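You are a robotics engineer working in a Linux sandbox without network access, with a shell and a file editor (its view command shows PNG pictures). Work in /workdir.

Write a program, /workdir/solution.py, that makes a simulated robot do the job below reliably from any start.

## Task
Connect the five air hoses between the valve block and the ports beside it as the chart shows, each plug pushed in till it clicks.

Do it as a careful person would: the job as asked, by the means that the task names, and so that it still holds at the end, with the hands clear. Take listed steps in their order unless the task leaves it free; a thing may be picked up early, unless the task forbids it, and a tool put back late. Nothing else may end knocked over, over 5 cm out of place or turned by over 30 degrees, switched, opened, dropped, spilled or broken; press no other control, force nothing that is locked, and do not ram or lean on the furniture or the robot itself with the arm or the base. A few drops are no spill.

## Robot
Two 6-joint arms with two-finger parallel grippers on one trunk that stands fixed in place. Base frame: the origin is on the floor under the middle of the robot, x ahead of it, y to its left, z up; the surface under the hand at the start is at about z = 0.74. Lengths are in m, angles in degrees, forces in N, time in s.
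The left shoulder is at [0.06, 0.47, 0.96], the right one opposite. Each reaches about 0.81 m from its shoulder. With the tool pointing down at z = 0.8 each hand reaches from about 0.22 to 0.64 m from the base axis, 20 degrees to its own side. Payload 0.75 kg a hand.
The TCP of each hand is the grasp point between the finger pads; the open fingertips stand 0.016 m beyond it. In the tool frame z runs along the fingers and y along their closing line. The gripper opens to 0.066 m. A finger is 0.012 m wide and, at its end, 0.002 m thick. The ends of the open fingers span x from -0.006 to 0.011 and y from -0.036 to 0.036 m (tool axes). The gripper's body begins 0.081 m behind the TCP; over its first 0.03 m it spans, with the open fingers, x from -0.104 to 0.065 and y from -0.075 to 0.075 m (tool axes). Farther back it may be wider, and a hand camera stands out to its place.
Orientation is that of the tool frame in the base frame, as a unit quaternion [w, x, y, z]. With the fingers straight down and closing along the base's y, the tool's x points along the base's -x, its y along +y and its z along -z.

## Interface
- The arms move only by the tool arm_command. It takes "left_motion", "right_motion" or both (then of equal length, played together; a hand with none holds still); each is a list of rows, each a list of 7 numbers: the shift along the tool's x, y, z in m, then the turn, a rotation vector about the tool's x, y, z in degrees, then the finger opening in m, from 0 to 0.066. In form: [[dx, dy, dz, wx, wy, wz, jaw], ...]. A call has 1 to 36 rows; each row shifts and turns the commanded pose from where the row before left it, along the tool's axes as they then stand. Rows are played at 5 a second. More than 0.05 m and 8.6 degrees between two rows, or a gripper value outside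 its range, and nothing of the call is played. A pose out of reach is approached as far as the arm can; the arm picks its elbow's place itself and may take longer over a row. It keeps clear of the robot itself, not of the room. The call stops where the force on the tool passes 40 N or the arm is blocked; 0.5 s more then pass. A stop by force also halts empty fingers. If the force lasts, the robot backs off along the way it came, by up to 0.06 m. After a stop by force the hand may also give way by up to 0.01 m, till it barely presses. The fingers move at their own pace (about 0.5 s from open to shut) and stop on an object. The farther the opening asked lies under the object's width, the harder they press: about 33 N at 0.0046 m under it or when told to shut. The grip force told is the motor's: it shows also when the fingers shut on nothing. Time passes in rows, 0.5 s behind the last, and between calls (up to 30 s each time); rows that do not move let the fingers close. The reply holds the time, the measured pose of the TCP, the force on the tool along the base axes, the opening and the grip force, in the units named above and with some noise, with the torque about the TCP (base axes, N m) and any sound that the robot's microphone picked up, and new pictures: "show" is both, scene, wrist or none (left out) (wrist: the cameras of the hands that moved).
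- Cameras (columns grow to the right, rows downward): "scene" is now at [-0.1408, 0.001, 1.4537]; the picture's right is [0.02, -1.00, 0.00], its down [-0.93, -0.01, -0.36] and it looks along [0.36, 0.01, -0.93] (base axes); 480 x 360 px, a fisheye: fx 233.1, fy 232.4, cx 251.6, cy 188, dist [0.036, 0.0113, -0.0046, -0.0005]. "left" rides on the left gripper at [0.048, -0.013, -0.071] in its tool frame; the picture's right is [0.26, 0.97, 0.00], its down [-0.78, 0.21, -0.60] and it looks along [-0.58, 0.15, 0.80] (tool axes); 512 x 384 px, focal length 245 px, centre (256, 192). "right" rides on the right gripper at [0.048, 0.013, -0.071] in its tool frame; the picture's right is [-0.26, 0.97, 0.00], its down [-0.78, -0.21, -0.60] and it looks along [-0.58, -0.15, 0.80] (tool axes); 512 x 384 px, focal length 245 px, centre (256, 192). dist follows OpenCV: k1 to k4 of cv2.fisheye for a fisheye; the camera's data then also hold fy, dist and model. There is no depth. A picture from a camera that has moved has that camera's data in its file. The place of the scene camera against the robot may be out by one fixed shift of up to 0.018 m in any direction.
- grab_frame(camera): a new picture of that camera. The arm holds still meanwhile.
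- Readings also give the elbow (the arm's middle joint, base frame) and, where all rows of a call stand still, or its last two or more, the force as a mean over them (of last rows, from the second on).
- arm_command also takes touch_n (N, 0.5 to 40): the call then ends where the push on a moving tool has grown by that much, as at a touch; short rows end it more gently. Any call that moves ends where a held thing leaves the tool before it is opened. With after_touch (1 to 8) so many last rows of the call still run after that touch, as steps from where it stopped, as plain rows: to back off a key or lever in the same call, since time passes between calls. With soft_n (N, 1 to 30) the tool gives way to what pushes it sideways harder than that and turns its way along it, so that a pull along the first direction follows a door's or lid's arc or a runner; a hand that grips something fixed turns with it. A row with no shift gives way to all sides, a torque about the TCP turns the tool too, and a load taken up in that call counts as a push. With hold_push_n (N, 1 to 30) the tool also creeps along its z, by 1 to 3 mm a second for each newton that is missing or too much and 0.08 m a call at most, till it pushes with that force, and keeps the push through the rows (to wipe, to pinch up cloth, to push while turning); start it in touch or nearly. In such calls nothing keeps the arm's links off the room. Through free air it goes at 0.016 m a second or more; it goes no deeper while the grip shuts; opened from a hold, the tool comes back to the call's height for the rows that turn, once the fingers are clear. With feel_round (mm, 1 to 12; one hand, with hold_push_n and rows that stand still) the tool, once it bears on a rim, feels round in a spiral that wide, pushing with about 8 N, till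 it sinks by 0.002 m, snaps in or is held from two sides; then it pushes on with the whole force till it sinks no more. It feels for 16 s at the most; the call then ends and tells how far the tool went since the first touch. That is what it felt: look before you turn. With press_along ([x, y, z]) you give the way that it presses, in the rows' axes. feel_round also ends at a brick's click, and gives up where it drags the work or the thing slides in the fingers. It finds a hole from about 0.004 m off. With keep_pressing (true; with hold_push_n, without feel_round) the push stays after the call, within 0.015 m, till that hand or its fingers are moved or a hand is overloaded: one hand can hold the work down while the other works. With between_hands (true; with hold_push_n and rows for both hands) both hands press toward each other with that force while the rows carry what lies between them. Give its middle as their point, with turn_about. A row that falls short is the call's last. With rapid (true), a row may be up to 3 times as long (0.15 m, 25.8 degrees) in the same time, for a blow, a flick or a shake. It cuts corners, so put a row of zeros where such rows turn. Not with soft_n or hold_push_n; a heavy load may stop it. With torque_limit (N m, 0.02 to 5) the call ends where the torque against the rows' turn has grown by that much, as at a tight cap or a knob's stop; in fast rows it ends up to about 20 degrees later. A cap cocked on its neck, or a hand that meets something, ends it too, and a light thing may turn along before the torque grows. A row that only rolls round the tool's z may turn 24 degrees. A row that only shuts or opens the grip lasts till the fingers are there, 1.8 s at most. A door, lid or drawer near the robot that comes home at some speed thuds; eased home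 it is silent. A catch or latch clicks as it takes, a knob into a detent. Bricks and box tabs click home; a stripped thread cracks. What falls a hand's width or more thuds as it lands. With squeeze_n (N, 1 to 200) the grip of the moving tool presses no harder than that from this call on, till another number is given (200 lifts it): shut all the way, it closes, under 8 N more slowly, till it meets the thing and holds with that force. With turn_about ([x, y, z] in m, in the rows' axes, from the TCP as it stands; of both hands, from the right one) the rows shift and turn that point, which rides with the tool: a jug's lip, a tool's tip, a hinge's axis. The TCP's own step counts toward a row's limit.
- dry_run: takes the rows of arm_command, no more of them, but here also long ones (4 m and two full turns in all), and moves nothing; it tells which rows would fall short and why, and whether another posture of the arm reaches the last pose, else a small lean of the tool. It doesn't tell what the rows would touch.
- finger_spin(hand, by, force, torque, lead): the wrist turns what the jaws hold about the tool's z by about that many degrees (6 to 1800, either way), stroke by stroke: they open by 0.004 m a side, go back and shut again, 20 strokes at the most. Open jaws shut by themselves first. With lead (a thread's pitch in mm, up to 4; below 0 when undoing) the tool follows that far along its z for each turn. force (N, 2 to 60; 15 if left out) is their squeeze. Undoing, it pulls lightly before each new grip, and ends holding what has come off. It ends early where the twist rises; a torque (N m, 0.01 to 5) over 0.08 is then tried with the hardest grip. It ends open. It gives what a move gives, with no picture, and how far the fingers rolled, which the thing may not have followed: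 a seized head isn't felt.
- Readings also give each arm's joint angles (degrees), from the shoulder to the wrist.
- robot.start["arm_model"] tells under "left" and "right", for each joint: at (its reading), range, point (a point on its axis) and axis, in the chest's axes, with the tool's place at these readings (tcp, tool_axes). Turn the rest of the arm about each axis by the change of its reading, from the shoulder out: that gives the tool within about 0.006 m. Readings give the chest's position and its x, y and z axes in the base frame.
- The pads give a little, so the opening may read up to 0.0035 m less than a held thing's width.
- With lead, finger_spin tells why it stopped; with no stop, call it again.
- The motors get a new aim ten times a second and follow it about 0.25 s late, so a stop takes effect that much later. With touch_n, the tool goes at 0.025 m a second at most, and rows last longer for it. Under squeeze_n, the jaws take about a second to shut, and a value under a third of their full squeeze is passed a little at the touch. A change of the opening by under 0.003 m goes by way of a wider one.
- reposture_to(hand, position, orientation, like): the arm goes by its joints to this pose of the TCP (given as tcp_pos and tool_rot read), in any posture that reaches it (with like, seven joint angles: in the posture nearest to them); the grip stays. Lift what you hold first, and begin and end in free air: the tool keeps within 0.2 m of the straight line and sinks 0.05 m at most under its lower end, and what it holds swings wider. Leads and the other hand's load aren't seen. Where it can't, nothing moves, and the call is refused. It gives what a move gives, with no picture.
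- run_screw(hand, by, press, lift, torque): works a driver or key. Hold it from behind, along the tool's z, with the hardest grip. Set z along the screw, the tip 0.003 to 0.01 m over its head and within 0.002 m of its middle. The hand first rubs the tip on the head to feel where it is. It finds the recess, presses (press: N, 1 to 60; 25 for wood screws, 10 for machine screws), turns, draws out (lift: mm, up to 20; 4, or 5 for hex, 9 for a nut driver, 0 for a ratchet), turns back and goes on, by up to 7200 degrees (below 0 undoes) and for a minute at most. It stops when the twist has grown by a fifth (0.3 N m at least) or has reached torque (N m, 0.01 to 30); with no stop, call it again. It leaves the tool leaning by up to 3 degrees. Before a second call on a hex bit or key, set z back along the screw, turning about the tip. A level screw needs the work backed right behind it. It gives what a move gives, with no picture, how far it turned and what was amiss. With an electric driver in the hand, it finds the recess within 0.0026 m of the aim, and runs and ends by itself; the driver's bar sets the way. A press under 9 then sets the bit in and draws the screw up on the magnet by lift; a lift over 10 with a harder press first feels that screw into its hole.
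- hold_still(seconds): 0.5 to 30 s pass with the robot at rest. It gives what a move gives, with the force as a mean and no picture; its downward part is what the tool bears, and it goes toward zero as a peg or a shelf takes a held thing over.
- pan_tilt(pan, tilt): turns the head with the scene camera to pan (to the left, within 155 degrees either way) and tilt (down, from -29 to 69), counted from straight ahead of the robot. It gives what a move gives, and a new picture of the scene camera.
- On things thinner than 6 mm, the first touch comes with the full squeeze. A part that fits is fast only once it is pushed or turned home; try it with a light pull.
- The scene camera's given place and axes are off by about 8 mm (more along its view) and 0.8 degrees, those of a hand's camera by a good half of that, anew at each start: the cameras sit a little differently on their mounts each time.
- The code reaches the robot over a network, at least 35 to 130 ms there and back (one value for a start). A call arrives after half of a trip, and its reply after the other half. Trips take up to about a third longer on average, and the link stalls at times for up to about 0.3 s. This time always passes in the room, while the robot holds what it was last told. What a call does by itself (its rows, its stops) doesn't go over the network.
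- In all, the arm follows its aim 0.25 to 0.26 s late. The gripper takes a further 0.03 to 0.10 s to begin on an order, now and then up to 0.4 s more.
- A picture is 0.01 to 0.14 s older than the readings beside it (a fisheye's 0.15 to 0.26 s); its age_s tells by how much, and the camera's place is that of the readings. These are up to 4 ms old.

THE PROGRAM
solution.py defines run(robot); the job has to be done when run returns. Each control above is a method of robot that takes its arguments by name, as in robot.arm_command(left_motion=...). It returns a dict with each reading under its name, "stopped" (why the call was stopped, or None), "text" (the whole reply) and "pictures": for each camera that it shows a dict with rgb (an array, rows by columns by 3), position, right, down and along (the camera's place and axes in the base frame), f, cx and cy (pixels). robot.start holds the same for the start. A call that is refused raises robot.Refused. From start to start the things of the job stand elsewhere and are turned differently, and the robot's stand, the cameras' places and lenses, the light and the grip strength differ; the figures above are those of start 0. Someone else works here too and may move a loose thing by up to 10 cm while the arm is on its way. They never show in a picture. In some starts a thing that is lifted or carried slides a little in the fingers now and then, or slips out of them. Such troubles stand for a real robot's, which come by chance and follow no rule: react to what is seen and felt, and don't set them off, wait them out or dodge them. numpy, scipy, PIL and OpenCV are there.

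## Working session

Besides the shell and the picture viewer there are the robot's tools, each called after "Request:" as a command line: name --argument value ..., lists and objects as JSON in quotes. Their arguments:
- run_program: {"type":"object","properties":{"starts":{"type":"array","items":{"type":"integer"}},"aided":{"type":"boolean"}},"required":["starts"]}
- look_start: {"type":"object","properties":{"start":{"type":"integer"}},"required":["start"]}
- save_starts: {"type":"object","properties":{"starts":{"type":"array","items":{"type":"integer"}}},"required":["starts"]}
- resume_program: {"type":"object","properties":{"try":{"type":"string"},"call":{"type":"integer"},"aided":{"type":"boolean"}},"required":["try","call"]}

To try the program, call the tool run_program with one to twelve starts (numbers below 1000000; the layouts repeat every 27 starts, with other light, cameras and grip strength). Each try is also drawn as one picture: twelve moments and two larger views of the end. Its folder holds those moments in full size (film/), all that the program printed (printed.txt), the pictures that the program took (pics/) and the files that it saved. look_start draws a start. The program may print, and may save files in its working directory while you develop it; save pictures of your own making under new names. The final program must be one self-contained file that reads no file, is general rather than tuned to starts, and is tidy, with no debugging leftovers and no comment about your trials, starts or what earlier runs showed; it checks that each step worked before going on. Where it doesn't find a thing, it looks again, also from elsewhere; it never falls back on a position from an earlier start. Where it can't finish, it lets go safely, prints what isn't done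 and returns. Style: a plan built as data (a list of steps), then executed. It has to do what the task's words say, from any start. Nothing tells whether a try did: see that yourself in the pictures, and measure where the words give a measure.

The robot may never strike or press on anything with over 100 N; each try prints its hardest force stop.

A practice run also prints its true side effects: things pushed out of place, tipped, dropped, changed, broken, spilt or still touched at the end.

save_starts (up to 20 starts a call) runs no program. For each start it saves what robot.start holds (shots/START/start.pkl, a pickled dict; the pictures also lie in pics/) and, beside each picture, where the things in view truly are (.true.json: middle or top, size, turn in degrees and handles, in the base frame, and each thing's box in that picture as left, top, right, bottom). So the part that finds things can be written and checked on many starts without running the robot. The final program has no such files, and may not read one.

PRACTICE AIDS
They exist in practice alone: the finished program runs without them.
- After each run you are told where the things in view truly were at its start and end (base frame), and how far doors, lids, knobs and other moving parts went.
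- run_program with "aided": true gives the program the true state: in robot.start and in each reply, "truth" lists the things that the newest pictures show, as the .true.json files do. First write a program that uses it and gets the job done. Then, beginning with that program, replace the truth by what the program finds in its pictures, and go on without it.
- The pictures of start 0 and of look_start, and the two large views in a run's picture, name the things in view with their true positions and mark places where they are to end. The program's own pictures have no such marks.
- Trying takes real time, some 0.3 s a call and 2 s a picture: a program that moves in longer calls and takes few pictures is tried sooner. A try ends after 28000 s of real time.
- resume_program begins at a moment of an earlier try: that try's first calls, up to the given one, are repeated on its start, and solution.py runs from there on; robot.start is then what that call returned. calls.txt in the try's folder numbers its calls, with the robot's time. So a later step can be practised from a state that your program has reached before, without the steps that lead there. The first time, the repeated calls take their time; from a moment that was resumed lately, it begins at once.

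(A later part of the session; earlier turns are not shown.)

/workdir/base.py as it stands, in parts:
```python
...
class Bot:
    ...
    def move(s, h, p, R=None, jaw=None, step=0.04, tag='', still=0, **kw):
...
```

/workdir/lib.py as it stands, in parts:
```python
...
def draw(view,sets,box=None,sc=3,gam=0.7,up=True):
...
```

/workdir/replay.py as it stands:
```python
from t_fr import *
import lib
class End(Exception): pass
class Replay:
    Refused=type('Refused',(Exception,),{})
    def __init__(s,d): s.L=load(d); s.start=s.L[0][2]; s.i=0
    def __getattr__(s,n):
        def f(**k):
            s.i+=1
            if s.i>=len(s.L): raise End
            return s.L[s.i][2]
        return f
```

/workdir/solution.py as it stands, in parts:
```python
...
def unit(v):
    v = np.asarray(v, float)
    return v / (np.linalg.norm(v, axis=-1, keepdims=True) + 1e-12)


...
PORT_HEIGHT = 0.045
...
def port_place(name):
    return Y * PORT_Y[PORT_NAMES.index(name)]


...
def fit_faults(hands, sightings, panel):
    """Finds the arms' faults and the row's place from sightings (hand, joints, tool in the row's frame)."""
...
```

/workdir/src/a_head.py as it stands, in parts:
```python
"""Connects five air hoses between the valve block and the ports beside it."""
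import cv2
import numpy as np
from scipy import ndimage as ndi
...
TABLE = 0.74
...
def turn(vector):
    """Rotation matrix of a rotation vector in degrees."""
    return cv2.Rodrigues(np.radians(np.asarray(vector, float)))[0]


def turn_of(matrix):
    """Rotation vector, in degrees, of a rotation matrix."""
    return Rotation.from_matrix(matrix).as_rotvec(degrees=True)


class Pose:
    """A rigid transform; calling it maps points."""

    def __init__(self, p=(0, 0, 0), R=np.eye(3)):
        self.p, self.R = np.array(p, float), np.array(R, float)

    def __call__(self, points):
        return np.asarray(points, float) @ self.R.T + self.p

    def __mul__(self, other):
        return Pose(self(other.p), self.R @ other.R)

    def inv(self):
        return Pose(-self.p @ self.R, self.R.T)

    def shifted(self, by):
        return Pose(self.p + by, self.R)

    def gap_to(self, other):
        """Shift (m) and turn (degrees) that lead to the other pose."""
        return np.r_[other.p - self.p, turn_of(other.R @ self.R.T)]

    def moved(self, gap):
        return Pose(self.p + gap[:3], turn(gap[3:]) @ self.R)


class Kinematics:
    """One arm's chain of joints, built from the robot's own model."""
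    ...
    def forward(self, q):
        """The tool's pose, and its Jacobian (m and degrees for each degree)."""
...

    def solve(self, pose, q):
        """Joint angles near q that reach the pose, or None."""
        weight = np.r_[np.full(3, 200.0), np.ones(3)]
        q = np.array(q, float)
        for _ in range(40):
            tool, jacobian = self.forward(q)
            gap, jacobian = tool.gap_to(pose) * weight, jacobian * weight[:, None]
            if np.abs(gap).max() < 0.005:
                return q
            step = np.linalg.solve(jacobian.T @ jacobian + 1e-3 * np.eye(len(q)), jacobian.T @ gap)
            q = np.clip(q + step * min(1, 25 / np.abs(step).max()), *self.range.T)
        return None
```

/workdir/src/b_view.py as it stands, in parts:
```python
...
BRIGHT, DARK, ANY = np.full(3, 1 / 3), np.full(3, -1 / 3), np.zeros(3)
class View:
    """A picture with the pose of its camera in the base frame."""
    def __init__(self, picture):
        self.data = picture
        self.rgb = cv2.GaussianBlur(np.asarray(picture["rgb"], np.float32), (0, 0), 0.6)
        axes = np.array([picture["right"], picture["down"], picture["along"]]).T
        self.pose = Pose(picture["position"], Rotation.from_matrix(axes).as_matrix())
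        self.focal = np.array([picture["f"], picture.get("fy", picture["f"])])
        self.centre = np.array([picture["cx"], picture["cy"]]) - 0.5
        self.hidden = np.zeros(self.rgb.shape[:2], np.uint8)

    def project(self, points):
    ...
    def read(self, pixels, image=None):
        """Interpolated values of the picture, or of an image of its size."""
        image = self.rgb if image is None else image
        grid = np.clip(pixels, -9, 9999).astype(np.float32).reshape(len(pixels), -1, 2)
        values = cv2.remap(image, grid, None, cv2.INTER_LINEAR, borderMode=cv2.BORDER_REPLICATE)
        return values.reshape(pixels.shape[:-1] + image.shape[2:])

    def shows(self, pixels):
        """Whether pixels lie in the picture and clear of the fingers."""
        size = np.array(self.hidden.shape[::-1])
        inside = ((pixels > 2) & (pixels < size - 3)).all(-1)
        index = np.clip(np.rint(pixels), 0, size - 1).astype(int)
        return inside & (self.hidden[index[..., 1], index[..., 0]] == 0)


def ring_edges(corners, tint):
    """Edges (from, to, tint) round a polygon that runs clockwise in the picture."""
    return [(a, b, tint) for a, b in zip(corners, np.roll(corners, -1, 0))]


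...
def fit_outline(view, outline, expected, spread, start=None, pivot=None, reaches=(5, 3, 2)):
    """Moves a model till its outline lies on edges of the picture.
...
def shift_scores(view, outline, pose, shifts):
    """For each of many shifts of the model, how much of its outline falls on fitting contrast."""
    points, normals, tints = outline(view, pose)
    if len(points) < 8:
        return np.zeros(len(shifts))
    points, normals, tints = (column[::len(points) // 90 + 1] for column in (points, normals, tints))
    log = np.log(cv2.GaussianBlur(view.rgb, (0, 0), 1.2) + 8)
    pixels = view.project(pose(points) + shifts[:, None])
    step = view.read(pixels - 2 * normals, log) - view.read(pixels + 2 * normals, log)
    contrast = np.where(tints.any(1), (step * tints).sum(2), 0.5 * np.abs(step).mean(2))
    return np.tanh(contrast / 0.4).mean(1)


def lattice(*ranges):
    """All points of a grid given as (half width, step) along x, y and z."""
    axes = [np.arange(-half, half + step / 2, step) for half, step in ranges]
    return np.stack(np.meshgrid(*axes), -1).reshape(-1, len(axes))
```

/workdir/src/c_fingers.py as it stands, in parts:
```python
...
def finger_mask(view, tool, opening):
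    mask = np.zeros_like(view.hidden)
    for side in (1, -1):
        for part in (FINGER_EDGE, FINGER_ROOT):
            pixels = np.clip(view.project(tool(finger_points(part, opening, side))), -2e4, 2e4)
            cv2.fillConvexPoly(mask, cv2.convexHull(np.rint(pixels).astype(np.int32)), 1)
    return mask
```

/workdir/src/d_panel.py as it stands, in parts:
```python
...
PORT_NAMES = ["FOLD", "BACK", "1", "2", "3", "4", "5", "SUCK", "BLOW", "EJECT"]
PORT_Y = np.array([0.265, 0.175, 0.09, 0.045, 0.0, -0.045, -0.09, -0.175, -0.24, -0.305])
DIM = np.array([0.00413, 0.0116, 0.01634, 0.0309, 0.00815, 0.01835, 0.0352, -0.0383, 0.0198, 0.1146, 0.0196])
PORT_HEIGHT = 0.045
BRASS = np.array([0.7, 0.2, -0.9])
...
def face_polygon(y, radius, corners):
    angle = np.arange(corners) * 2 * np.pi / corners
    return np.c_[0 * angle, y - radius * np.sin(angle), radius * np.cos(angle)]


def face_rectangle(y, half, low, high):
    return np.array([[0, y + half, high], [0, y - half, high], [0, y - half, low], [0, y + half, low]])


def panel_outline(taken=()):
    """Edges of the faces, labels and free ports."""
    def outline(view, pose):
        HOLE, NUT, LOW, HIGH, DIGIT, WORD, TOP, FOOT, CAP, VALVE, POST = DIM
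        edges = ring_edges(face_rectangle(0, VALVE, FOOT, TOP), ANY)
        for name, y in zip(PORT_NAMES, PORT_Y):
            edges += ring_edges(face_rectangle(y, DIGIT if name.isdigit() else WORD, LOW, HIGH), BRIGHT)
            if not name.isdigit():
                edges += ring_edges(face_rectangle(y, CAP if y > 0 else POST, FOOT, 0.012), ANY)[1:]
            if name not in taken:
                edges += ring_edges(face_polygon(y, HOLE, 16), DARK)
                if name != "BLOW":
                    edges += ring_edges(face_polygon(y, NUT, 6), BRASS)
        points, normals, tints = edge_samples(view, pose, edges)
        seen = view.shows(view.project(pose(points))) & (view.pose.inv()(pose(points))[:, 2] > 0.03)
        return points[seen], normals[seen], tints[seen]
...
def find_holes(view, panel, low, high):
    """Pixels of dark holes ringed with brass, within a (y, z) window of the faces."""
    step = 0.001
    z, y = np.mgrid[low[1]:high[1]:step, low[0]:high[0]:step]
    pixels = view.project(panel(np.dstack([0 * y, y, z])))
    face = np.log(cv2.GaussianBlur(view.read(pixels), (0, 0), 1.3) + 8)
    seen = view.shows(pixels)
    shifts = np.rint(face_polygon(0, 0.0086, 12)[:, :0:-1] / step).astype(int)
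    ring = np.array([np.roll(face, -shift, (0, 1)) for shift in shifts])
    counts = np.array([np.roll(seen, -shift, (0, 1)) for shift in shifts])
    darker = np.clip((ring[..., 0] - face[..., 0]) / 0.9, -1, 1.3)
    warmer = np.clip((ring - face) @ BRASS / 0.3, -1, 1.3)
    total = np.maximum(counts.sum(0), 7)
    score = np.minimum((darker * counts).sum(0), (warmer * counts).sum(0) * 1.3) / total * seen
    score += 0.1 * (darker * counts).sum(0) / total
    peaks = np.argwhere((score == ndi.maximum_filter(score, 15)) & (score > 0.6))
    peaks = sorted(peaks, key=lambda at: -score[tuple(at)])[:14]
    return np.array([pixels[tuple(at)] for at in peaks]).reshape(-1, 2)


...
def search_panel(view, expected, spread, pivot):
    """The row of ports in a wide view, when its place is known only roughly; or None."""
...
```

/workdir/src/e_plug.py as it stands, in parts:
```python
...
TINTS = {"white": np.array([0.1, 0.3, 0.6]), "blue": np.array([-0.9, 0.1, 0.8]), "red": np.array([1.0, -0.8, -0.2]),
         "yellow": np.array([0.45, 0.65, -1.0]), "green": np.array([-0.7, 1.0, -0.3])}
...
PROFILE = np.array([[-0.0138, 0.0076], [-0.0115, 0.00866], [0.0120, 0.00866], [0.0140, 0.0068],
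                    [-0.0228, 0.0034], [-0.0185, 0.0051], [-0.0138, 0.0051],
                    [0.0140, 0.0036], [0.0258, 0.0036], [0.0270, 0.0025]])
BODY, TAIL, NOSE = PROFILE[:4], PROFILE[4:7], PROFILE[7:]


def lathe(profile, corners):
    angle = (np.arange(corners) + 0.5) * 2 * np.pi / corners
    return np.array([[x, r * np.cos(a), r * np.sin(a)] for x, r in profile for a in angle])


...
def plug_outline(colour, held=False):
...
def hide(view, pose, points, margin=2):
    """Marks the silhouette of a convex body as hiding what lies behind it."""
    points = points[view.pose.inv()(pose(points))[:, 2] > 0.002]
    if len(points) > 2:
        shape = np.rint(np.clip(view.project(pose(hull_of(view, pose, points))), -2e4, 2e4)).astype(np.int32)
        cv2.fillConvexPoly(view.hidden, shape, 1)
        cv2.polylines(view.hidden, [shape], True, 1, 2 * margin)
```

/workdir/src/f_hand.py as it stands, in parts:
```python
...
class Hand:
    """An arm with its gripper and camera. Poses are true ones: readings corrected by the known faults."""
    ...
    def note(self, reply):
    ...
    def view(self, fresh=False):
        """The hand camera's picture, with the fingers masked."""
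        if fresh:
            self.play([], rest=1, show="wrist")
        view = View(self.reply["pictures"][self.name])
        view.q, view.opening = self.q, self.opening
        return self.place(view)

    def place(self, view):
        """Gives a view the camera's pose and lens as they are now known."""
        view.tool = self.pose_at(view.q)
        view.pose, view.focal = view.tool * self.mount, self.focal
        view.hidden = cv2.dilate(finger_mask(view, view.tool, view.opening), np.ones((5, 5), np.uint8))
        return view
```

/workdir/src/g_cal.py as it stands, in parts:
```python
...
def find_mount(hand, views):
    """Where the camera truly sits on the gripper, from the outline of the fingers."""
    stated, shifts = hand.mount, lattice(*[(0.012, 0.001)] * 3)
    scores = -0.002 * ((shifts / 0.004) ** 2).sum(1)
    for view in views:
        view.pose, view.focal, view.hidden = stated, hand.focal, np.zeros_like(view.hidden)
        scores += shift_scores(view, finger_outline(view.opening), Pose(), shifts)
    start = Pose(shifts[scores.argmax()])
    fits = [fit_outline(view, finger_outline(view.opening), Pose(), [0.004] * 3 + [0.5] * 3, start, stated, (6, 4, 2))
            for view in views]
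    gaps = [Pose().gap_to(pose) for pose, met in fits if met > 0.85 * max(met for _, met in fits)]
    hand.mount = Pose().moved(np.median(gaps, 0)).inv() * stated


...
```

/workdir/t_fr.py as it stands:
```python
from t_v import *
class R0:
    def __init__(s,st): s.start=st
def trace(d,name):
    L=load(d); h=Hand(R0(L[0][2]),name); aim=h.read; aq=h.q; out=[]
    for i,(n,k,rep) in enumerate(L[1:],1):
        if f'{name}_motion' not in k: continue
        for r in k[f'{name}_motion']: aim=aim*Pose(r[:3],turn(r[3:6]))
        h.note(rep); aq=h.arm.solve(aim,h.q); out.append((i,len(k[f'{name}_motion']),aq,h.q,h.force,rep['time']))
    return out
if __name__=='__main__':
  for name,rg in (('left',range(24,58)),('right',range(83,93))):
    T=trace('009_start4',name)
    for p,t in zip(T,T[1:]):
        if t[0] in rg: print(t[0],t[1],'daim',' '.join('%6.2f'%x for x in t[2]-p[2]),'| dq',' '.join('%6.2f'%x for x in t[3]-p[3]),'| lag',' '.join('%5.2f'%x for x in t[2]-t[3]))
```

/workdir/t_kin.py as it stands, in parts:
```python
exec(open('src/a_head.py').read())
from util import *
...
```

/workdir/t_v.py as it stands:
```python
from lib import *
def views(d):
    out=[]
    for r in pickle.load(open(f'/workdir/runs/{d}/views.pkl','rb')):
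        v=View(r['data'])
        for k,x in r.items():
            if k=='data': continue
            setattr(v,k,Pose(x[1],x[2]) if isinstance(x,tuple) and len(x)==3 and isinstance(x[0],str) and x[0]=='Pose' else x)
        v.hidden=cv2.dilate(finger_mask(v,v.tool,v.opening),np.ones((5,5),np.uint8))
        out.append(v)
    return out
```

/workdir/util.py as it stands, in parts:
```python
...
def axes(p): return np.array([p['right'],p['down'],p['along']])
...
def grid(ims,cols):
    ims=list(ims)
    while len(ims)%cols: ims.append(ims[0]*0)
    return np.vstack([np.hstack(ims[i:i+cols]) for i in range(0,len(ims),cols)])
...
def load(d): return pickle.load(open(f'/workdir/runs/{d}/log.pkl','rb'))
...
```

View /workdir/v/a.png

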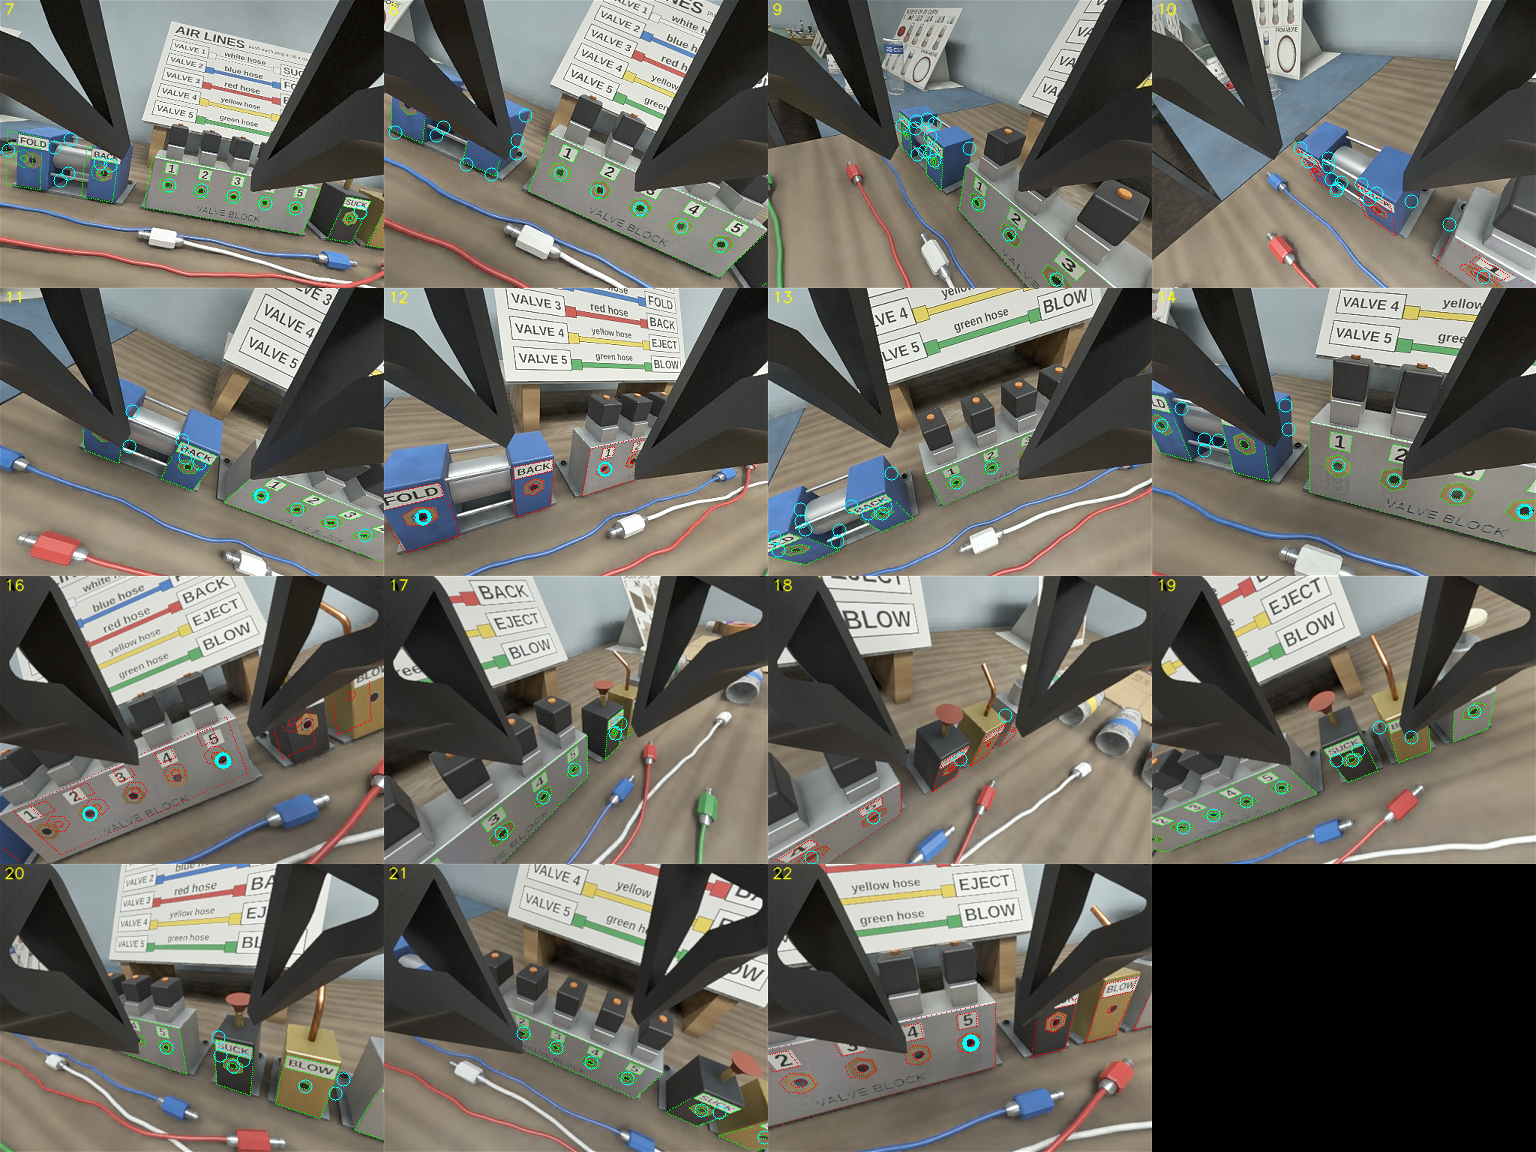

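```bash
cd /workdir && python - <<'E'
s=open('src/d_panel.py').read()
a=s.index('DIM = '); b=s.index('PORT_HEIGHT =')
s=s[:a]+'''HOLE_RADIUS, NUT_RADIUS = 0.0041, 0.0116
LABEL_LOW, LABEL_HIGH, DIGIT_HALF, WORD_HALF = 0.0163, 0.0309, 0.0082, 0.0184
FACE_LOW, FACE_HIGH, VALVE_HALF, POST_HALF = -0.0383, 0.0352, 0.1146, 0.0197
'''+s[b:]
a=s.index('        HOLE, NUT, LOW'); b=s.index('        points, normals, tints = edge_samples')
s=s[:a]+'''        edges = ring_edges(face_rectangle(0, VALVE_HALF, FACE_LOW, FACE_HIGH), ANY)
        for name, y in zip(PORT_NAMES, PORT_Y):
            half = DIGIT_HALF if name.isdigit() else WORD_HALF
            edges += ring_edges(face_rectangle(y, half, LABEL_LOW, LABEL_HIGH), BRIGHT)
            if not name.isdigit():
                edges += ring_edges(face_rectangle(y, POST_HALF, FACE_LOW, 0.012), ANY)[1:]
            if name not in taken:
                edges += ring_edges(face_polygon(y, HOLE_RADIUS, 16), DARK)
                if name != "BLOW":
                    edges += ring_edges(face_polygon(y, NUT_RADIUS, 6), BRASS)
'''+s[b:]
a=s.index('    darker = np.clip'); b=s.index('    peaks = sorted')
s=s[:a]+'''    darker = np.tanh((ring[..., 0] - face[..., 0]) / 0.5)
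    warmer = np.tanh((ring - face) @ BRASS / 0.2)
    brassy = np.tanh((ring @ BRASS - np.median(face[seen] @ BRASS) + 0.1) / 0.2) if seen.any() else 0
    score = ((darker + warmer + brassy) / 3 * counts).sum(0) / np.maximum(counts.sum(0), 7) * seen
    peaks = np.argwhere((score == ndi.maximum_filter(score, 15)) & (score > 0.6))
'''+s[b:]
s+='''

def track_panel(view, expected, within, spread, taken=()):
    """The row of ports in a view, when its place is nearly known; and how much of its outline is met."""
    shifts = lattice((0, 1), (within, within / 12), (within, within / 12))
    outline = panel_outline(taken)
    scores = shift_scores(view, outline, expected, shifts) - 0.02 * (shifts ** 2).sum(1) / within ** 2
    return fit_outline(view, outline, expected, spread, expected.shifted(shifts[scores.argmax()]), Pose(view.tool.p))
'''
open('src/d_panel.py','w').write(s)
E
cat > t_pan2.py <<'E'
from replay import *
import time
OFF=pickle.load(open('off.pkl','rb')); ims=[]
for d in [f'005_start{s}' for s in (0,1,2,3,4,5,7,11,12,17,24)]:
    L=load(d); s=int(d.split('start')[1]); st=pickle.load(open(f'shots/{s}/start.pkl','rb')); out=[]
    for t,r in L:
        if t!='front': continue
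        for n in r['pictures']:
            h=Hand(R0(st),n); h.note(r); v=h.view(); find_mount(h,[v]); h.place(v)
            for ahead in (.53,.58,.49):
                ex=Pose([ahead,0,.785]); res=search_panel(v,ex,[.04,.12,.012,4,4,5],Pose(v.tool.p))
                if res: break
            out.append((n[0],ahead,None if res is None else np.round((res.p[:2]-[.511,-.02]-OFF[s])*1000).astype(int).tolist()))
            if res is None or len(ims)<4:
                im=draw(v,[],sc=.75,up=False)
                for u in find_holes(v,ex,(-0.42,-0.06),(0.40,0.06)): cv2.circle(im,tuple((u*.75).astype(int).tolist()),7,(0,255,255),1)
                ims.append(txt(im[::-1,::-1],f'{s} {res is not None}'))
    print(s,out)
wr('a',grid(ims,4))
E
python t_pan2.py
```

```text
0 [('l', 0.53, [-20, -7]), ('l', 0.53, [-9, -10]), ('r', 0.53, [-4, 1]), ('r', 0.53, [-2, 1])]
1 [('l', 0.53, [-28, -34]), ('l', 0.53, [-10, -34]), ('r', 0.53, [-30, 21]), ('r', 0.53, [-7, 18])]
2 [('l', 0.53, [25, -9]), ('l', 0.53, [11, 7]), ('r', 0.53, [13, -11]), ('r', 0.53, [8, -14])]
3 [('l', 0.53, [16, 14]), ('l', 0.53, [4, 12]), ('r', 0.53, [-10, 15]), ('r', 0.53, [-5, 13])]
4 [('l', 0.53, [22, 30]), ('l', 0.53, [11, 27]), ('r', 0.53, [-15, 10]), ('r', 0.53, [-8, 11])]
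5 [('l', 0.53, [17, -3]), ('l', 0.53, [14, 1]), ('r', 0.53, [9, -31]), ('r', 0.53, [-10, -23])]
7 [('l', 0.53, [16, 10]), ('l', 0.53, [7, 8]), ('r', 0.53, [29, -8]), ('r', 0.53, [5, -10])]
11 [('l', 0.53, [13, 12]), ('l', 0.53, [11, 13]), ('r', 0.53, [-2, -1]), ('r', 0.53, [-1, 0])]
12 [('l', 0.53, [1, 2]), ('l', 0.53, [1, 1]), ('r', 0.53, [0, 14]), ('r', 0.53, [0, 11])]
17 [('l', 0.53, [8, 20]), ('l', 0.53, [1, 17]), ('r', 0.53, [-30, 30]), ('r', 0.53, [-17, 27])]
24 [('l', 0.53, [-16, -19]), ('l', 0.53, [9, -25]), ('r', 0.53, [6, -5]), ('r', 0.53, [-4, -6])]
```

```bash
cd /workdir && python - <<'E'
s=open('src/a_head.py').read()
s=s.replace('''import cv2
''','''from itertools import product

import cv2
''',1)
s=s.replace('''class Pose:
''','''def angle_about(axis, a, b):
    """The turn about an axis, in degrees, that brings a nearest to b."""
    return np.degrees(np.arctan2(np.linalg.det([axis, a, b]), a @ b - (a @ axis) * (b @ axis)))


def heading_of(direction):
    return angle_about(Z, X, direction)


class Pose:
''',1)
a=s.index('    def solve(')
s=s[:a]+'''    def refine(self, q, pose, joints=6):
        """Joint angles near q that reach the pose; with three joints, its position only."""
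        q, weight = np.array(q, float), np.r_[np.full(3, 200.0), np.ones(3)]
        for _ in range(12):
            tool, jacobian = self.forward(q)
            gap, jacobian = (tool.gap_to(pose) * weight)[:joints], (jacobian * weight[:, None])[:joints, :joints]
            if np.abs(gap).max() < 0.02:
                break
            step = np.linalg.solve(jacobian.T @ jacobian + 0.003 * np.eye(joints), jacobian.T @ gap)
            q[:joints] += step * min(1, 15 / np.abs(step).max())
        return q

    def posture(self, pose):
        """Joint angles that reach the pose with the elbow up and the wrist bent down, or None."""
        (shoulder, elbow, wrist), axes = self.points[[1, 2, 4]], self.axes
        motion = pose * self.tool.inv()
        reach, upper, fore = motion(wrist) - shoulder, elbow - shoulder, wrist - elbow
        bend = (reach @ reach - upper @ upper - fore @ fore) / (2 * np.linalg.norm(upper) * np.linalg.norm(fore))
        if abs(bend) > 1:
            return None
        by = np.zeros(6)
        by[0] = angle_about(axes[0], upper + fore, reach)
        by[2] = np.degrees(np.arccos(bend)) - angle_about(axes[2], upper, fore)
        swing, fold = turn(axes[0] * by[0]), turn(axes[2] * by[2])
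        by[1] = angle_about(axes[1], upper + fold @ fore, reach @ swing)
        rest = (swing @ turn(axes[1] * by[1]) @ fold).T @ motion.R
        by[3] = angle_about(axes[3], axes[5], rest @ axes[5])
        rest = turn(axes[3] * -by[3]) @ rest
        by[4] = angle_about(axes[4], axes[5], rest @ axes[5])
        by[5] = angle_about(axes[5], axes[4], turn(axes[4] * -by[4]) @ rest @ axes[4])
        return (self.home + by + 180) % 360 - 180
'''
open('src/a_head.py','w').write(s)
E
cat > src/f_hand.py <<'E'


# ---------------------------------------------------------------- a hand

WIDE = 0.066
FINGERS_DOWN = np.diag([-1.0, 1.0, -1.0])
# Spread of an arm's faults: six joint zeros, the wrist's sag, the tool's and the shoulder's place.
FAULT_SPREAD = np.r_[1, 1, 1, 3, 3, 3, 5, np.full(3, 0.002), np.full(3, 0.002)]
# First guess of how many degrees friction keeps each joint behind its aim.
FRICTION_LAG = np.array([0.15, 0.6, 0.35, 0.15, 0.2, 0.15])


class Stuck(Exception):
    """A step could not be done as planned."""


def attitude(yaw=0.0, pitch=0.0, lean=0.0):
    """Tool axes: the fingers point down and `pitch` toward the heading `yaw`, leaning about that heading."""
    return turn(Z * yaw) @ turn(X * lean) @ turn(Y * -pitch) @ FINGERS_DOWN


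class Hand:
    """An arm with its gripper and camera. Poses are true ones: readings corrected by the known faults."""

    def __init__(self, robot, name):
        start = robot.start
        self.robot, self.name, self.side = robot, name, 1 if name == "left" else -1
        self.arm = Kinematics(start["arm_model"][name], Pose(start["chest position"]))
        self.faults = np.zeros(len(FAULT_SPREAD))
        self.note(start)
        self.aim, self.jaw = self.read, WIDE
        self.lag_up, self.lag_down = FRICTION_LAG.copy(), -FRICTION_LAG
        view = View(start["pictures"][name])
        self.stated_mount = self.mount = self.read.inv() * view.pose
        self.focal, self.finger_views = view.focal, []
        self.rest = Pose([0.30, 0.38 * self.side, TABLE + 0.24], attitude())

    def note(self, reply):
        w, x, y, z = reply[f"{self.name}_tool_rot"]
        self.read = Pose(reply[f"{self.name}_tcp_pos"], Rotation.from_quat([x, y, z, w]).as_matrix())
        self.q = self.arm.refine(np.array(reply[f"{self.name}_joint angles"])[self.arm.used], self.read)
        self.force = np.array(reply[f"{self.name}_contact_force"])
        self.opening = reply[f"{self.name}_opening"]
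        self.reply = reply

    def joint_faults(self, q):
        tool, jacobian = self.arm.forward(q)
        lever = np.degrees(jacobian[2]) + np.cross(jacobian[3:].T, tool.R @ Z * -0.12)[:, 2]
        return self.faults[:6] + self.faults[6] * lever * [0, 0, 0, 1, 1, 0]

    def pose_at(self, q):
        return Pose(self.faults[10:]) * self.arm.forward(q + self.joint_faults(q))[0] * Pose(self.faults[7:10])

    @property
    def pose(self):
        return self.pose_at(self.q)

    def joints_for(self, pose):
        """Joint readings at which the tool truly has this pose."""
        q = self.arm.posture(Pose(-self.faults[10:]) * pose * Pose(-self.faults[7:10]))
        if q is None:
            raise Stuck(f"the {self.name} arm cannot reach {np.round(pose.p, 3)}")
        return q - self.joint_faults(q - self.faults[:6])

    def ease(self, pose):
        """Degrees by which a pose keeps clear of a stretched arm, a straight wrist and the joints' ends."""
        q = self.arm.posture(pose)
        if q is None:
            return -90.0
        q -= self.faults[:6]
        ends = np.minimum(q - self.arm.range[:, 0], self.arm.range[:, 1] - q).min()
        return min((q[2] - 20) / 2, q[4] - 8, (130 - abs(q[3])) / 3, ends - 6)

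    def route(self, q, pose, via=(), pace=1.0):
        """Joint readings on the way to a pose. The tool runs straight from point to point, and the
        wrist turns evenly: between the first and the last point of `via`, if there are several."""
        goal = self.joints_for(pose)
        corners = np.array([self.pose_at(q).p, *via, pose.p])
        lengths = np.linalg.norm(np.diff(corners, axis=0), axis=1) + 1e-6
        shares = lengths * ([0, *np.ones(len(via) - 1), 0] if len(via) > 1 else 1)
        marks = np.r_[0, np.cumsum(shares)] / shares.sum()
        path = [q]
        for leg, length in enumerate(lengths):
            swing = np.abs(goal - q).max() * (marks[leg + 1] - marks[leg])
            for along in np.linspace(0, 1, int(max(length / 0.035, swing / 7.5) / pace) + 2)[1:]:
                wrist = (q + (goal - q) * np.interp(along, (0, 1), marks[leg:leg + 2]))[3:]
                near = np.r_[path[-1][:3], wrist]
                gap = corners[leg] + (corners[leg + 1] - corners[leg]) * along - self.pose_at(near).p
                path.append(self.arm.refine(near, self.arm.forward(near)[0].shifted(gap), joints=3))
        return np.array(path[:-1] + [goal])

    def play(self, aims, rest=0, **options):
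        """Sends a series of aims (in the robot's own reckoning) as rows. Tells why they were stopped."""
        rows = []
        for aim in aims:
            gap = self.aim.gap_to(aim)
            count = int(max(np.linalg.norm(gap[:3]) / 0.048, np.linalg.norm(gap[3:]) / 8.4)) + 1
            for _ in range(count):
                after = self.aim.moved(gap / count)
                step, self.aim = self.aim.inv() * after, after
                rows.append([*step.p.tolist(), *turn_of(step.R).tolist(), self.jaw])
        rows += [[0.0] * 6 + [self.jaw]] * rest
        show = options.pop("show", "none")
        for first in range(0, len(rows), 36):
            motion = {f"{self.name}_motion": rows[first:first + 36]}
            self.note(self.robot.arm_command(**motion, **options, show=show if first + 36 >= len(rows) else "none"))
            if self.reply["stopped"]:
                self.aim = self.read
                break
        return self.reply["stopped"]

    def go(self, pose, via=(), jaw=None, pace=1.0, rest=1, touch=None, free=True, look=False):
        """Moves to a pose, aiming past it by the joints' friction, which moves in `free` air keep up to date.

        With `look` it returns the camera's view; with `touch`, whether that force ended the move."""
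        path = self.route(self.q, pose, via, pace)
        self.jaw = self.jaw if jaw is None else float(jaw)
        aims, drag = [], np.zeros(6)
        for before, q in zip(path, path[1:]):
            drag = np.clip(drag + (q - before) / 0.12, -1, 1)
            aims.append(self.arm.forward(q + (self.lag_up * (1 + drag) + self.lag_down * (1 - drag)) / 2)[0])
        if touch:
            return bool(self.play(aims, rest, touch_n=touch))
        stopped = self.play(aims, rest + look, show="wrist" if look else "none")
        if stopped:
            raise Stuck(f"the {self.name} arm was {stopped}")
        if free:
            short = np.clip(path[-1] - self.q, -0.6, 0.6) * [0.2, 0.4, 0.3, 0.15, 0.2, 0.15]
            self.lag_up += short * np.where(drag > 0.99, 1, 0.3)
            self.lag_down += short * np.where(drag < -0.99, 1, 0.3)
        return self.view() if look else None

    def settle(self, pose, within, across):
        """Corrects till the fingertips are where the pose wants them, as seen along `across`."""
        for _ in range(5):
            if np.linalg.norm(np.cross(pose(Z * 0.012) - self.pose(Z * 0.012), across)) < within:
                break
            self.go(pose)

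    def grip(self, jaw):
        self.jaw = float(jaw)
        self.play([], rest=4)

    def press(self, direction, force):
        """Pushes along a direction, feeling round for the hole. Tells whether a click was heard."""
        self.play([], rest=6, hold_push_n=force, feel_round=5, press_along=(direction @ self.pose.R).tolist())
        self.aim = self.read
        return any(sound in str(self.reply.get("heard")) for sound in ("snap", "click"))

    def look(self):
        self.play([], rest=1, show="wrist")
        return self.view()

    def view(self):
        """The hand camera's latest picture."""
        view = View(self.reply["pictures"][self.name])
        view.q, view.opening = self.q, self.opening
        return self.place(view)

    def place(self, view):
        """Gives a view the camera's pose and lens as they are now known, and masks the fingers."""
        view.tool = self.pose_at(view.q)
        view.pose, view.focal = view.tool * self.mount, self.focal
        view.hidden = cv2.dilate(finger_mask(view, view.tool, view.opening), np.ones((5, 5), np.uint8))
        return view
E
sed -i 's/stated, shifts = hand.mount,/stated, shifts = hand.stated_mount,/' src/g_cal.py
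python - <<'E'
from t_fr import *
L=load('011_start4')
for n in('left','right'):
    h=Hand(R0(L[0][2]),n); rng=np.random.default_rng(0); E=[]
    for k in range(200):
        q=h.arm.home+rng.uniform(-1,1,6)*[40,40,45,120,30,120]-[0,0,0,0,45,0]; T=h.arm.forward(q)[0]; q2=h.arm.posture(T); E.append(np.r_[q2-q,T.gap_to(h.arm.forward(q2)[0])[:3]*1000])
    print(np.abs(E).max(0))
    P=h.route(h.q,Pose([.4,.2*h.side,.8],attitude(90*h.side,20)),[[.33,.1*h.side,1],[.4,.2*h.side,.9]]); print(len(P),np.abs(np.diff(P,axis=0)).max(0))
E
```

```text
[0.0494 0.0516 0.1137 0.0552 0.0309 0.0642 0.136  0.1111 0.0981]
17 [1.3231 5.4964 2.2455 1.2401 1.6255 7.45  ]
[0.0647 0.0245 0.0493 0.0636 0.0244 0.0446 0.1316 0.102  0.1035]
18 [2.0354 5.5149 4.9096 1.1496 1.3509 6.9422]
```

```bash
cd /workdir && python - <<'E'
s=open('src/b_view.py').read()
s=s.replace('''        axes = np.array([picture["right"]''','''        self.soft = np.log(cv2.GaussianBlur(self.rgb, (0, 0), 1.2) + 8)
        axes = np.array([picture["right"]''')
s=s.replace('''    log = np.log(cv2.GaussianBlur(view.rgb, (0, 0), 1.2) + 8)
''','').replace('normals, log)','normals, view.soft)')
open('src/b_view.py','w').write(s)
s=open('src/e_plug.py').read()
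s=s.replace('''

def lathe''','''PLUG_RADIUS, TIP = 0.008, X * 0.027
# Chroma of the table top: red over green, and yellow over blue.
WOOD = np.array([0.13, 0.25])


def lathe''',1).replace("PROFILE[7:]PLUG_RADIUS","PROFILE[7:]\nPLUG_RADIUS").replace('[:, 2] > 0.002]','[:, 2] > 0.01]')
s+='''

def colour_masks(view):
    """For each hose colour, the pixels that show it. The table top serves as the colour reference."""
    log = np.log(view.rgb + 8)
    shade = np.dstack([log[..., 0] - log[..., 1], log[..., :2].mean(2) - log[..., 2], log.mean(2)])
    wood = (np.abs(shade[..., :2] - WOOD) < [0.1, 0.15]).all(2) & (shade[..., 2] > 4) & (view.hidden == 0)
    shade -= np.median(shade[wood], 0) if wood.sum() > 2000 else np.r_[WOOD, 4.7]
    nearby = cv2.blur(shade[..., 2] * wood, (61, 61)) / (cv2.blur(wood.astype(np.float32), (61, 61)) + 0.02)
    red, yellow, light = shade[..., 0], shade[..., 1], shade[..., 2] - nearby
    masks = {"red": (red > 0.27) & (yellow < 0.7 * red),
             "green": (red < -0.3) & (yellow > 0.5 * red - 0.03),
             "blue": (yellow < -0.45) & (red < -0.1),
             "yellow": (yellow > 0.24 - 0.25 * np.clip(light, 0, 0.6)) & (np.abs(red + 0.04) < 0.18),
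             "white": (light > 0.15) & (np.abs(yellow + 0.26) < 0.16) & (np.abs(red + 0.14) < 0.12)}
    return {colour: mask.astype(np.float32) for colour, mask in masks.items()}


def colour_share(view, mask, points):
    """The share of the visible points that show a colour; a half where too few are visible."""
    pixels = view.project(points)
    seen = view.shows(pixels)
    return float(view.read(pixels[seen], mask).mean()) if seen.sum() > 2 else 0.5


def body_share(view, mask, plug):
    return colour_share(view, mask, plug(lattice((0.008, 0.002), (0.004, 0.002), (0, 1)) + [0.002, 0, 0.006]))


def hose_share(view, mask, plug):
    run = np.arange(0.004, 0.02, 0.002)[:, None]
    return max(colour_share(view, mask, plug(X * TAIL[0, 0] + run * [-1, bend, -0.1]))
               for bend in np.arange(-0.45, 0.5, 0.15))


def plug_kernel(heading, step):
    """Weights that answer to a plug's body with its hose behind it, seen from above."""
    x, y = np.mgrid[-26:27, -26:27] * step
    along, across, _ = np.moveaxis(np.dstack([x, y, 0 * x]) @ turn(Z * heading), 2, 0)
    outside = np.maximum(np.abs(along) - 0.013, np.abs(across) - PLUG_RADIUS)
    body, rim = outside < 0, (outside > 0.003) & (outside < 0.008)
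    hose = (np.abs(along + 0.031) < 0.007) & (np.abs(across) < 0.003)
    return body / body.sum() - rim / rim.sum() + 0.15 * hose / hose.sum()


def find_plugs(view, mask, colour, window, half):
    """Plugs of one colour that lie in a window of the table, as (quality, pose), the best first."""
    step, headings, outline = 0.0015, np.arange(0, 360, 15), plug_outline(colour)
    x, y = np.mgrid[-half[0]:half[0]:step, -half[1]:half[1]:step]
    places = window(np.dstack([x, y, 0 * x]))
    pixels = view.project(places)
    plan = view.read(pixels, mask) * view.shows(pixels)
    answers = np.array([cv2.filter2D(plan, -1, plug_kernel(heading, step), borderType=cv2.BORDER_CONSTANT)
                        for heading in headings])
    best = answers.max(0)
    shifts, found = lattice((0.004, 0.001), (0.004, 0.001), (0, 1)), []
    for _ in range(4):
        at = np.unravel_index(best.argmax(), best.shape)
        if best[at] < 0.45:
            break
        best[np.linalg.norm(places - places[at], axis=2) < 0.016] = 0
        fits = []
        for heading in headings[answers[(slice(None), *at)].argmax()] + np.array([0, 180]):
            poses = [Pose(places[at], window.R @ turn(Z * (heading + more))) for more in range(-24, 25, 8)]
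            scores = np.array([shift_scores(view, outline, pose, shifts) for pose in poses])
            which, shift = np.unravel_index(scores.argmax(), scores.shape)
            plug, met = fit_outline(view, outline, poses[which].shifted(shifts[shift]),
                                    [0.005, 0.005, 0.002, 4, 3, 8], reaches=(4, 3, 2))
            fits.append((met + 0.2 * hose_share(view, mask, plug), plug))
        quality, plug = max(fits, key=lambda fit: fit[0])
        if quality > 0.55 and body_share(view, mask, plug) > 0.5:
            found.append((quality, plug))
    return sorted(found, key=lambda fit: -fit[0])


def track_held(view, colour, expected, within):
    """Where a plug sits between the fingers (tool frame), and how much of its outline is met."""
    outline = plug_outline(colour, held=True)
    along = unit(expected.R[:, 0] * [1, 0, 1])
    centred = view.tool * Pose(expected.p * [1, 0, 1], np.c_[along, expected.R[1, 1].round() * Y,
                                                              np.cross(along, expected.R[1, 1].round() * Y)])
    shifts = lattice((within, within / 8), (0, 1), (within, within / 8)) @ centred.R.T
    fits = []
    for tilt in (0, -12, 12, -24, 24):
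        pose = centred * Pose(R=turn(Y * tilt))
        start = pose.shifted(shifts[shift_scores(view, outline, pose, shifts).argmax()])
        fits.append(fit_outline(view, outline, pose, [0.004, 0.0004, 0.003, 3, 8, 1], start))
        if fits[0][1] > 0.62:
            break
    plug, met = max(fits, key=lambda fit: fit[1])
    return view.tool.inv() * plug, met
'''
open('src/e_plug.py','w').write(s)
E
cat > src/g_room.py <<'E'


# ---------------------------------------------------------------- room for the gripper

# Boxes (low corner, high corner) in the frame of the row of ports: the blocks, and what stands on them.
FIXTURE = [([0, y - half, -PORT_HEIGHT], [0.05, y + half, FACE_HIGH])
           for y, half in ((0.22, 0.065), (0, 0.115), (-0.175, 0.02), (-0.24, 0.02), (-0.305, 0.02))]
FIXTURE += [([0.01, -0.105, FACE_HIGH], [0.05, 0.105, 0.088]), ([0.008, -0.32, FACE_HIGH], [0.04, -0.16, 0.095]),
            ([0.012, 0.285, -0.012], [0.04, 0.325, 0.014])]
# Where a plug's middle is held, in the tool frame.
SEAT = np.array([0.003, 0.0, 0.008])
# Sections through a finger: z, least x, most x, thickness.
FINGER_SECTIONS = np.array([[0.0156, -0.0026, 0.0078, 0.002], [-0.002, -0.009, 0.011, 0.010], [-0.02, -0.016, 0.0142, 0.018],
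                            [-0.032, -0.02, 0.019, 0.023], [-0.043, -0.022, 0.0235, 0.027], [-0.06, -0.026, 0.0235, 0.03]])
GRIPPER_BODY = np.r_[lattice((0.035, 0.0175), (0.075, 0.025), (0.015, 0.015)) + [0, 0, -0.096],
                     lattice((0.084, 0.021), (0.025, 0.025), (0.015, 0.015)) + [-0.02, 0, -0.096]]


def finger_hull(opening):
    """Points on the outside of both fingers; the first four are the corners of their tips."""
    return np.array([[x, side * (opening / 2 + thickness), z]
                     for z, *ends, thickness in FINGER_SECTIONS for x in ends for side in (1, -1)] +
                    [[np.mean(ends), side * (opening / 2 + thickness), z]
                     for z, *ends, thickness in FINGER_SECTIONS for side in (1, -1)])


def seated_box(port):
    return port_place(port) - [0.04, PLUG_RADIUS, PLUG_RADIUS], port_place(port) + [0, PLUG_RADIUS, PLUG_RADIUS]


def clearance(tool, opening, boxes):
    """The least gap between the gripper and the boxes; the body is given a wider berth than the fingers."""
    low, high = np.array(boxes, float).transpose(1, 0, 2)
    gaps = []
    for points, berth in ((finger_hull(opening), 0), (GRIPPER_BODY, 0.003)):
        points = tool(points)[:, None]
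        out = np.maximum(low - points, points - high)
        gaps.append((np.linalg.norm(np.maximum(out, 0), axis=2) + np.minimum(out.max(2), 0)).min() - berth)
    return min(gaps)


def level(plug):
    """The plug's pose without its roll."""
    nose = plug.R[:, 0]
    side = unit(np.cross(Z, nose))
    return Pose(plug.p, np.c_[nose, side, np.cross(nose, side)])


class Grasp:
    """One way for a hand to take hold of a plug that lies on the table."""

    def __init__(self, hand, plug, flip, pitch, lean, jaw):
        self.hand, self.flip, self.pitch, self.lean, self.jaw = hand, flip, pitch, lean, jaw
        plug = level(plug)
        R = plug.R @ attitude(flip, pitch, lean)
        self.up = plug.R @ attitude(flip, 0, lean) @ -Z
        self.held = Pose(SEAT, attitude(flip, pitch).T)
        tool, floor = Pose(plug.p - R @ SEAT, R), min(plug.p[2] - PLUG_RADIUS, TABLE + 0.001) - 0.0005
        self.open, self.shut = (tool.shifted(self.up * max(0, floor - tool(finger_hull(opening))[:, 2].min()) / self.up[2])
                                for opening in (jaw, 2 * PLUG_RADIUS))
E
cat > src/h_cell.py <<'E'


# ---------------------------------------------------------------- the bench

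# Looks at the ports for calibration: (y aimed at, yaw, pitch, lean, distance), for the left hand.
CALIBRATION_LOOKS = [(0.06, -5, 35, -15, 0.19), (0.10, 35, 20, 0, 0.22), (0.14, 25, 8, 15, 0.22),
                     (0.16, -5, 15, -18, 0.20), (0.12, -40, 25, 0, 0.22), (0.02, -35, 5, 12, 0.22),
                     (0.08, 0, 25, 0, 0.16)]
# Places above the table from which it is searched, as (x, y, height, yaw) in the frame of the ports.
STATIONS = [(-0.20, y, 0.17, 0) for y in (0.31, 0.155, 0.0, -0.16, -0.32)]
MORE_STATIONS = [(x, y, height, yaw) for x, height, yaw in ((-0.13, 0.12, 0), (-0.25, 0.13, 0))
                 for y in (0.38, 0.24, 0.08, -0.08, -0.24, -0.39)]
TRAVEL_HEIGHT = TABLE + 0.17
CELL = 0.004


class Bench:
    """What is known of the ports and the hoses, and the looking that finds it out."""

    def __init__(self, robot):
        self.hands = [Hand(robot, "left"), Hand(robot, "right")]
        self.panel, self.sightings = None, []
        self.taken = {}
        self.last_seen = {colour: [] for colour in TINTS}
        x, y = np.mgrid[-0.3:0.0:CELL, -0.47:0.41:CELL]
        self.cells = np.dstack([x, y, 0 * x + 0.004 - PORT_HEIGHT])
        self.cover = {colour: np.zeros(x.shape, bool) for colour in TINTS}

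    def boxes(self):
        return FIXTURE + [seated_box(port) for port in self.taken]

    def clearance(self, tool, opening):
        return clearance(self.panel.inv() * tool, opening, self.boxes())

    def travel(self, hand, pose, up=Z, **options):
        """Takes an empty hand to a pose over everything on the table, with the other hand out of the way."""
        for other in self.hands:
            if other is not hand:
                self.park(other)
        return self.fly(hand, pose, up, **options)

    def fly(self, hand, pose, up=Z, **options):
        here = hand.pose
        away = unit(Z - here.R[:, 2] * [2, 2, 1])
        via = [end.p + way * max(0, TRAVEL_HEIGHT - end.p[2]) / way[2] for end, way in ((here, away), (pose, up))]
        return hand.go(pose, via, **options)

    def park(self, hand):
        if np.linalg.norm(hand.pose.p - hand.rest.p) > 0.06:
            self.fly(hand, hand.rest)

    def find_panel(self):
        """Finds the row of ports roughly with each hand's camera, from as many places as it takes."""
        for hand in sorted(self.hands, key=lambda hand: -hand.pose.p[1] * hand.side):
            pose = Pose(hand.rest.p + [0.03, -0.03 * hand.side, 0], attitude(-20 * hand.side, 20))
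            hand.finger_views = [hand.go(pose, jaw=jaw, look=True) for jaw in (WIDE, 0.04, 0.018)]
            find_mount(hand, hand.finger_views)
        for hand in self.hands:
            self.first_sighting(hand)

    def first_sighting(self, hand):
        for x, y in ((0.37, 0.08), (0.35, 0.2), (0.41, 0.0), (0.31, 0.12), (0.44, 0.14), (0.34, -0.06)):
            pose = Pose([x, y * hand.side, TABLE + 0.14], attitude(-10 * hand.side, 40))
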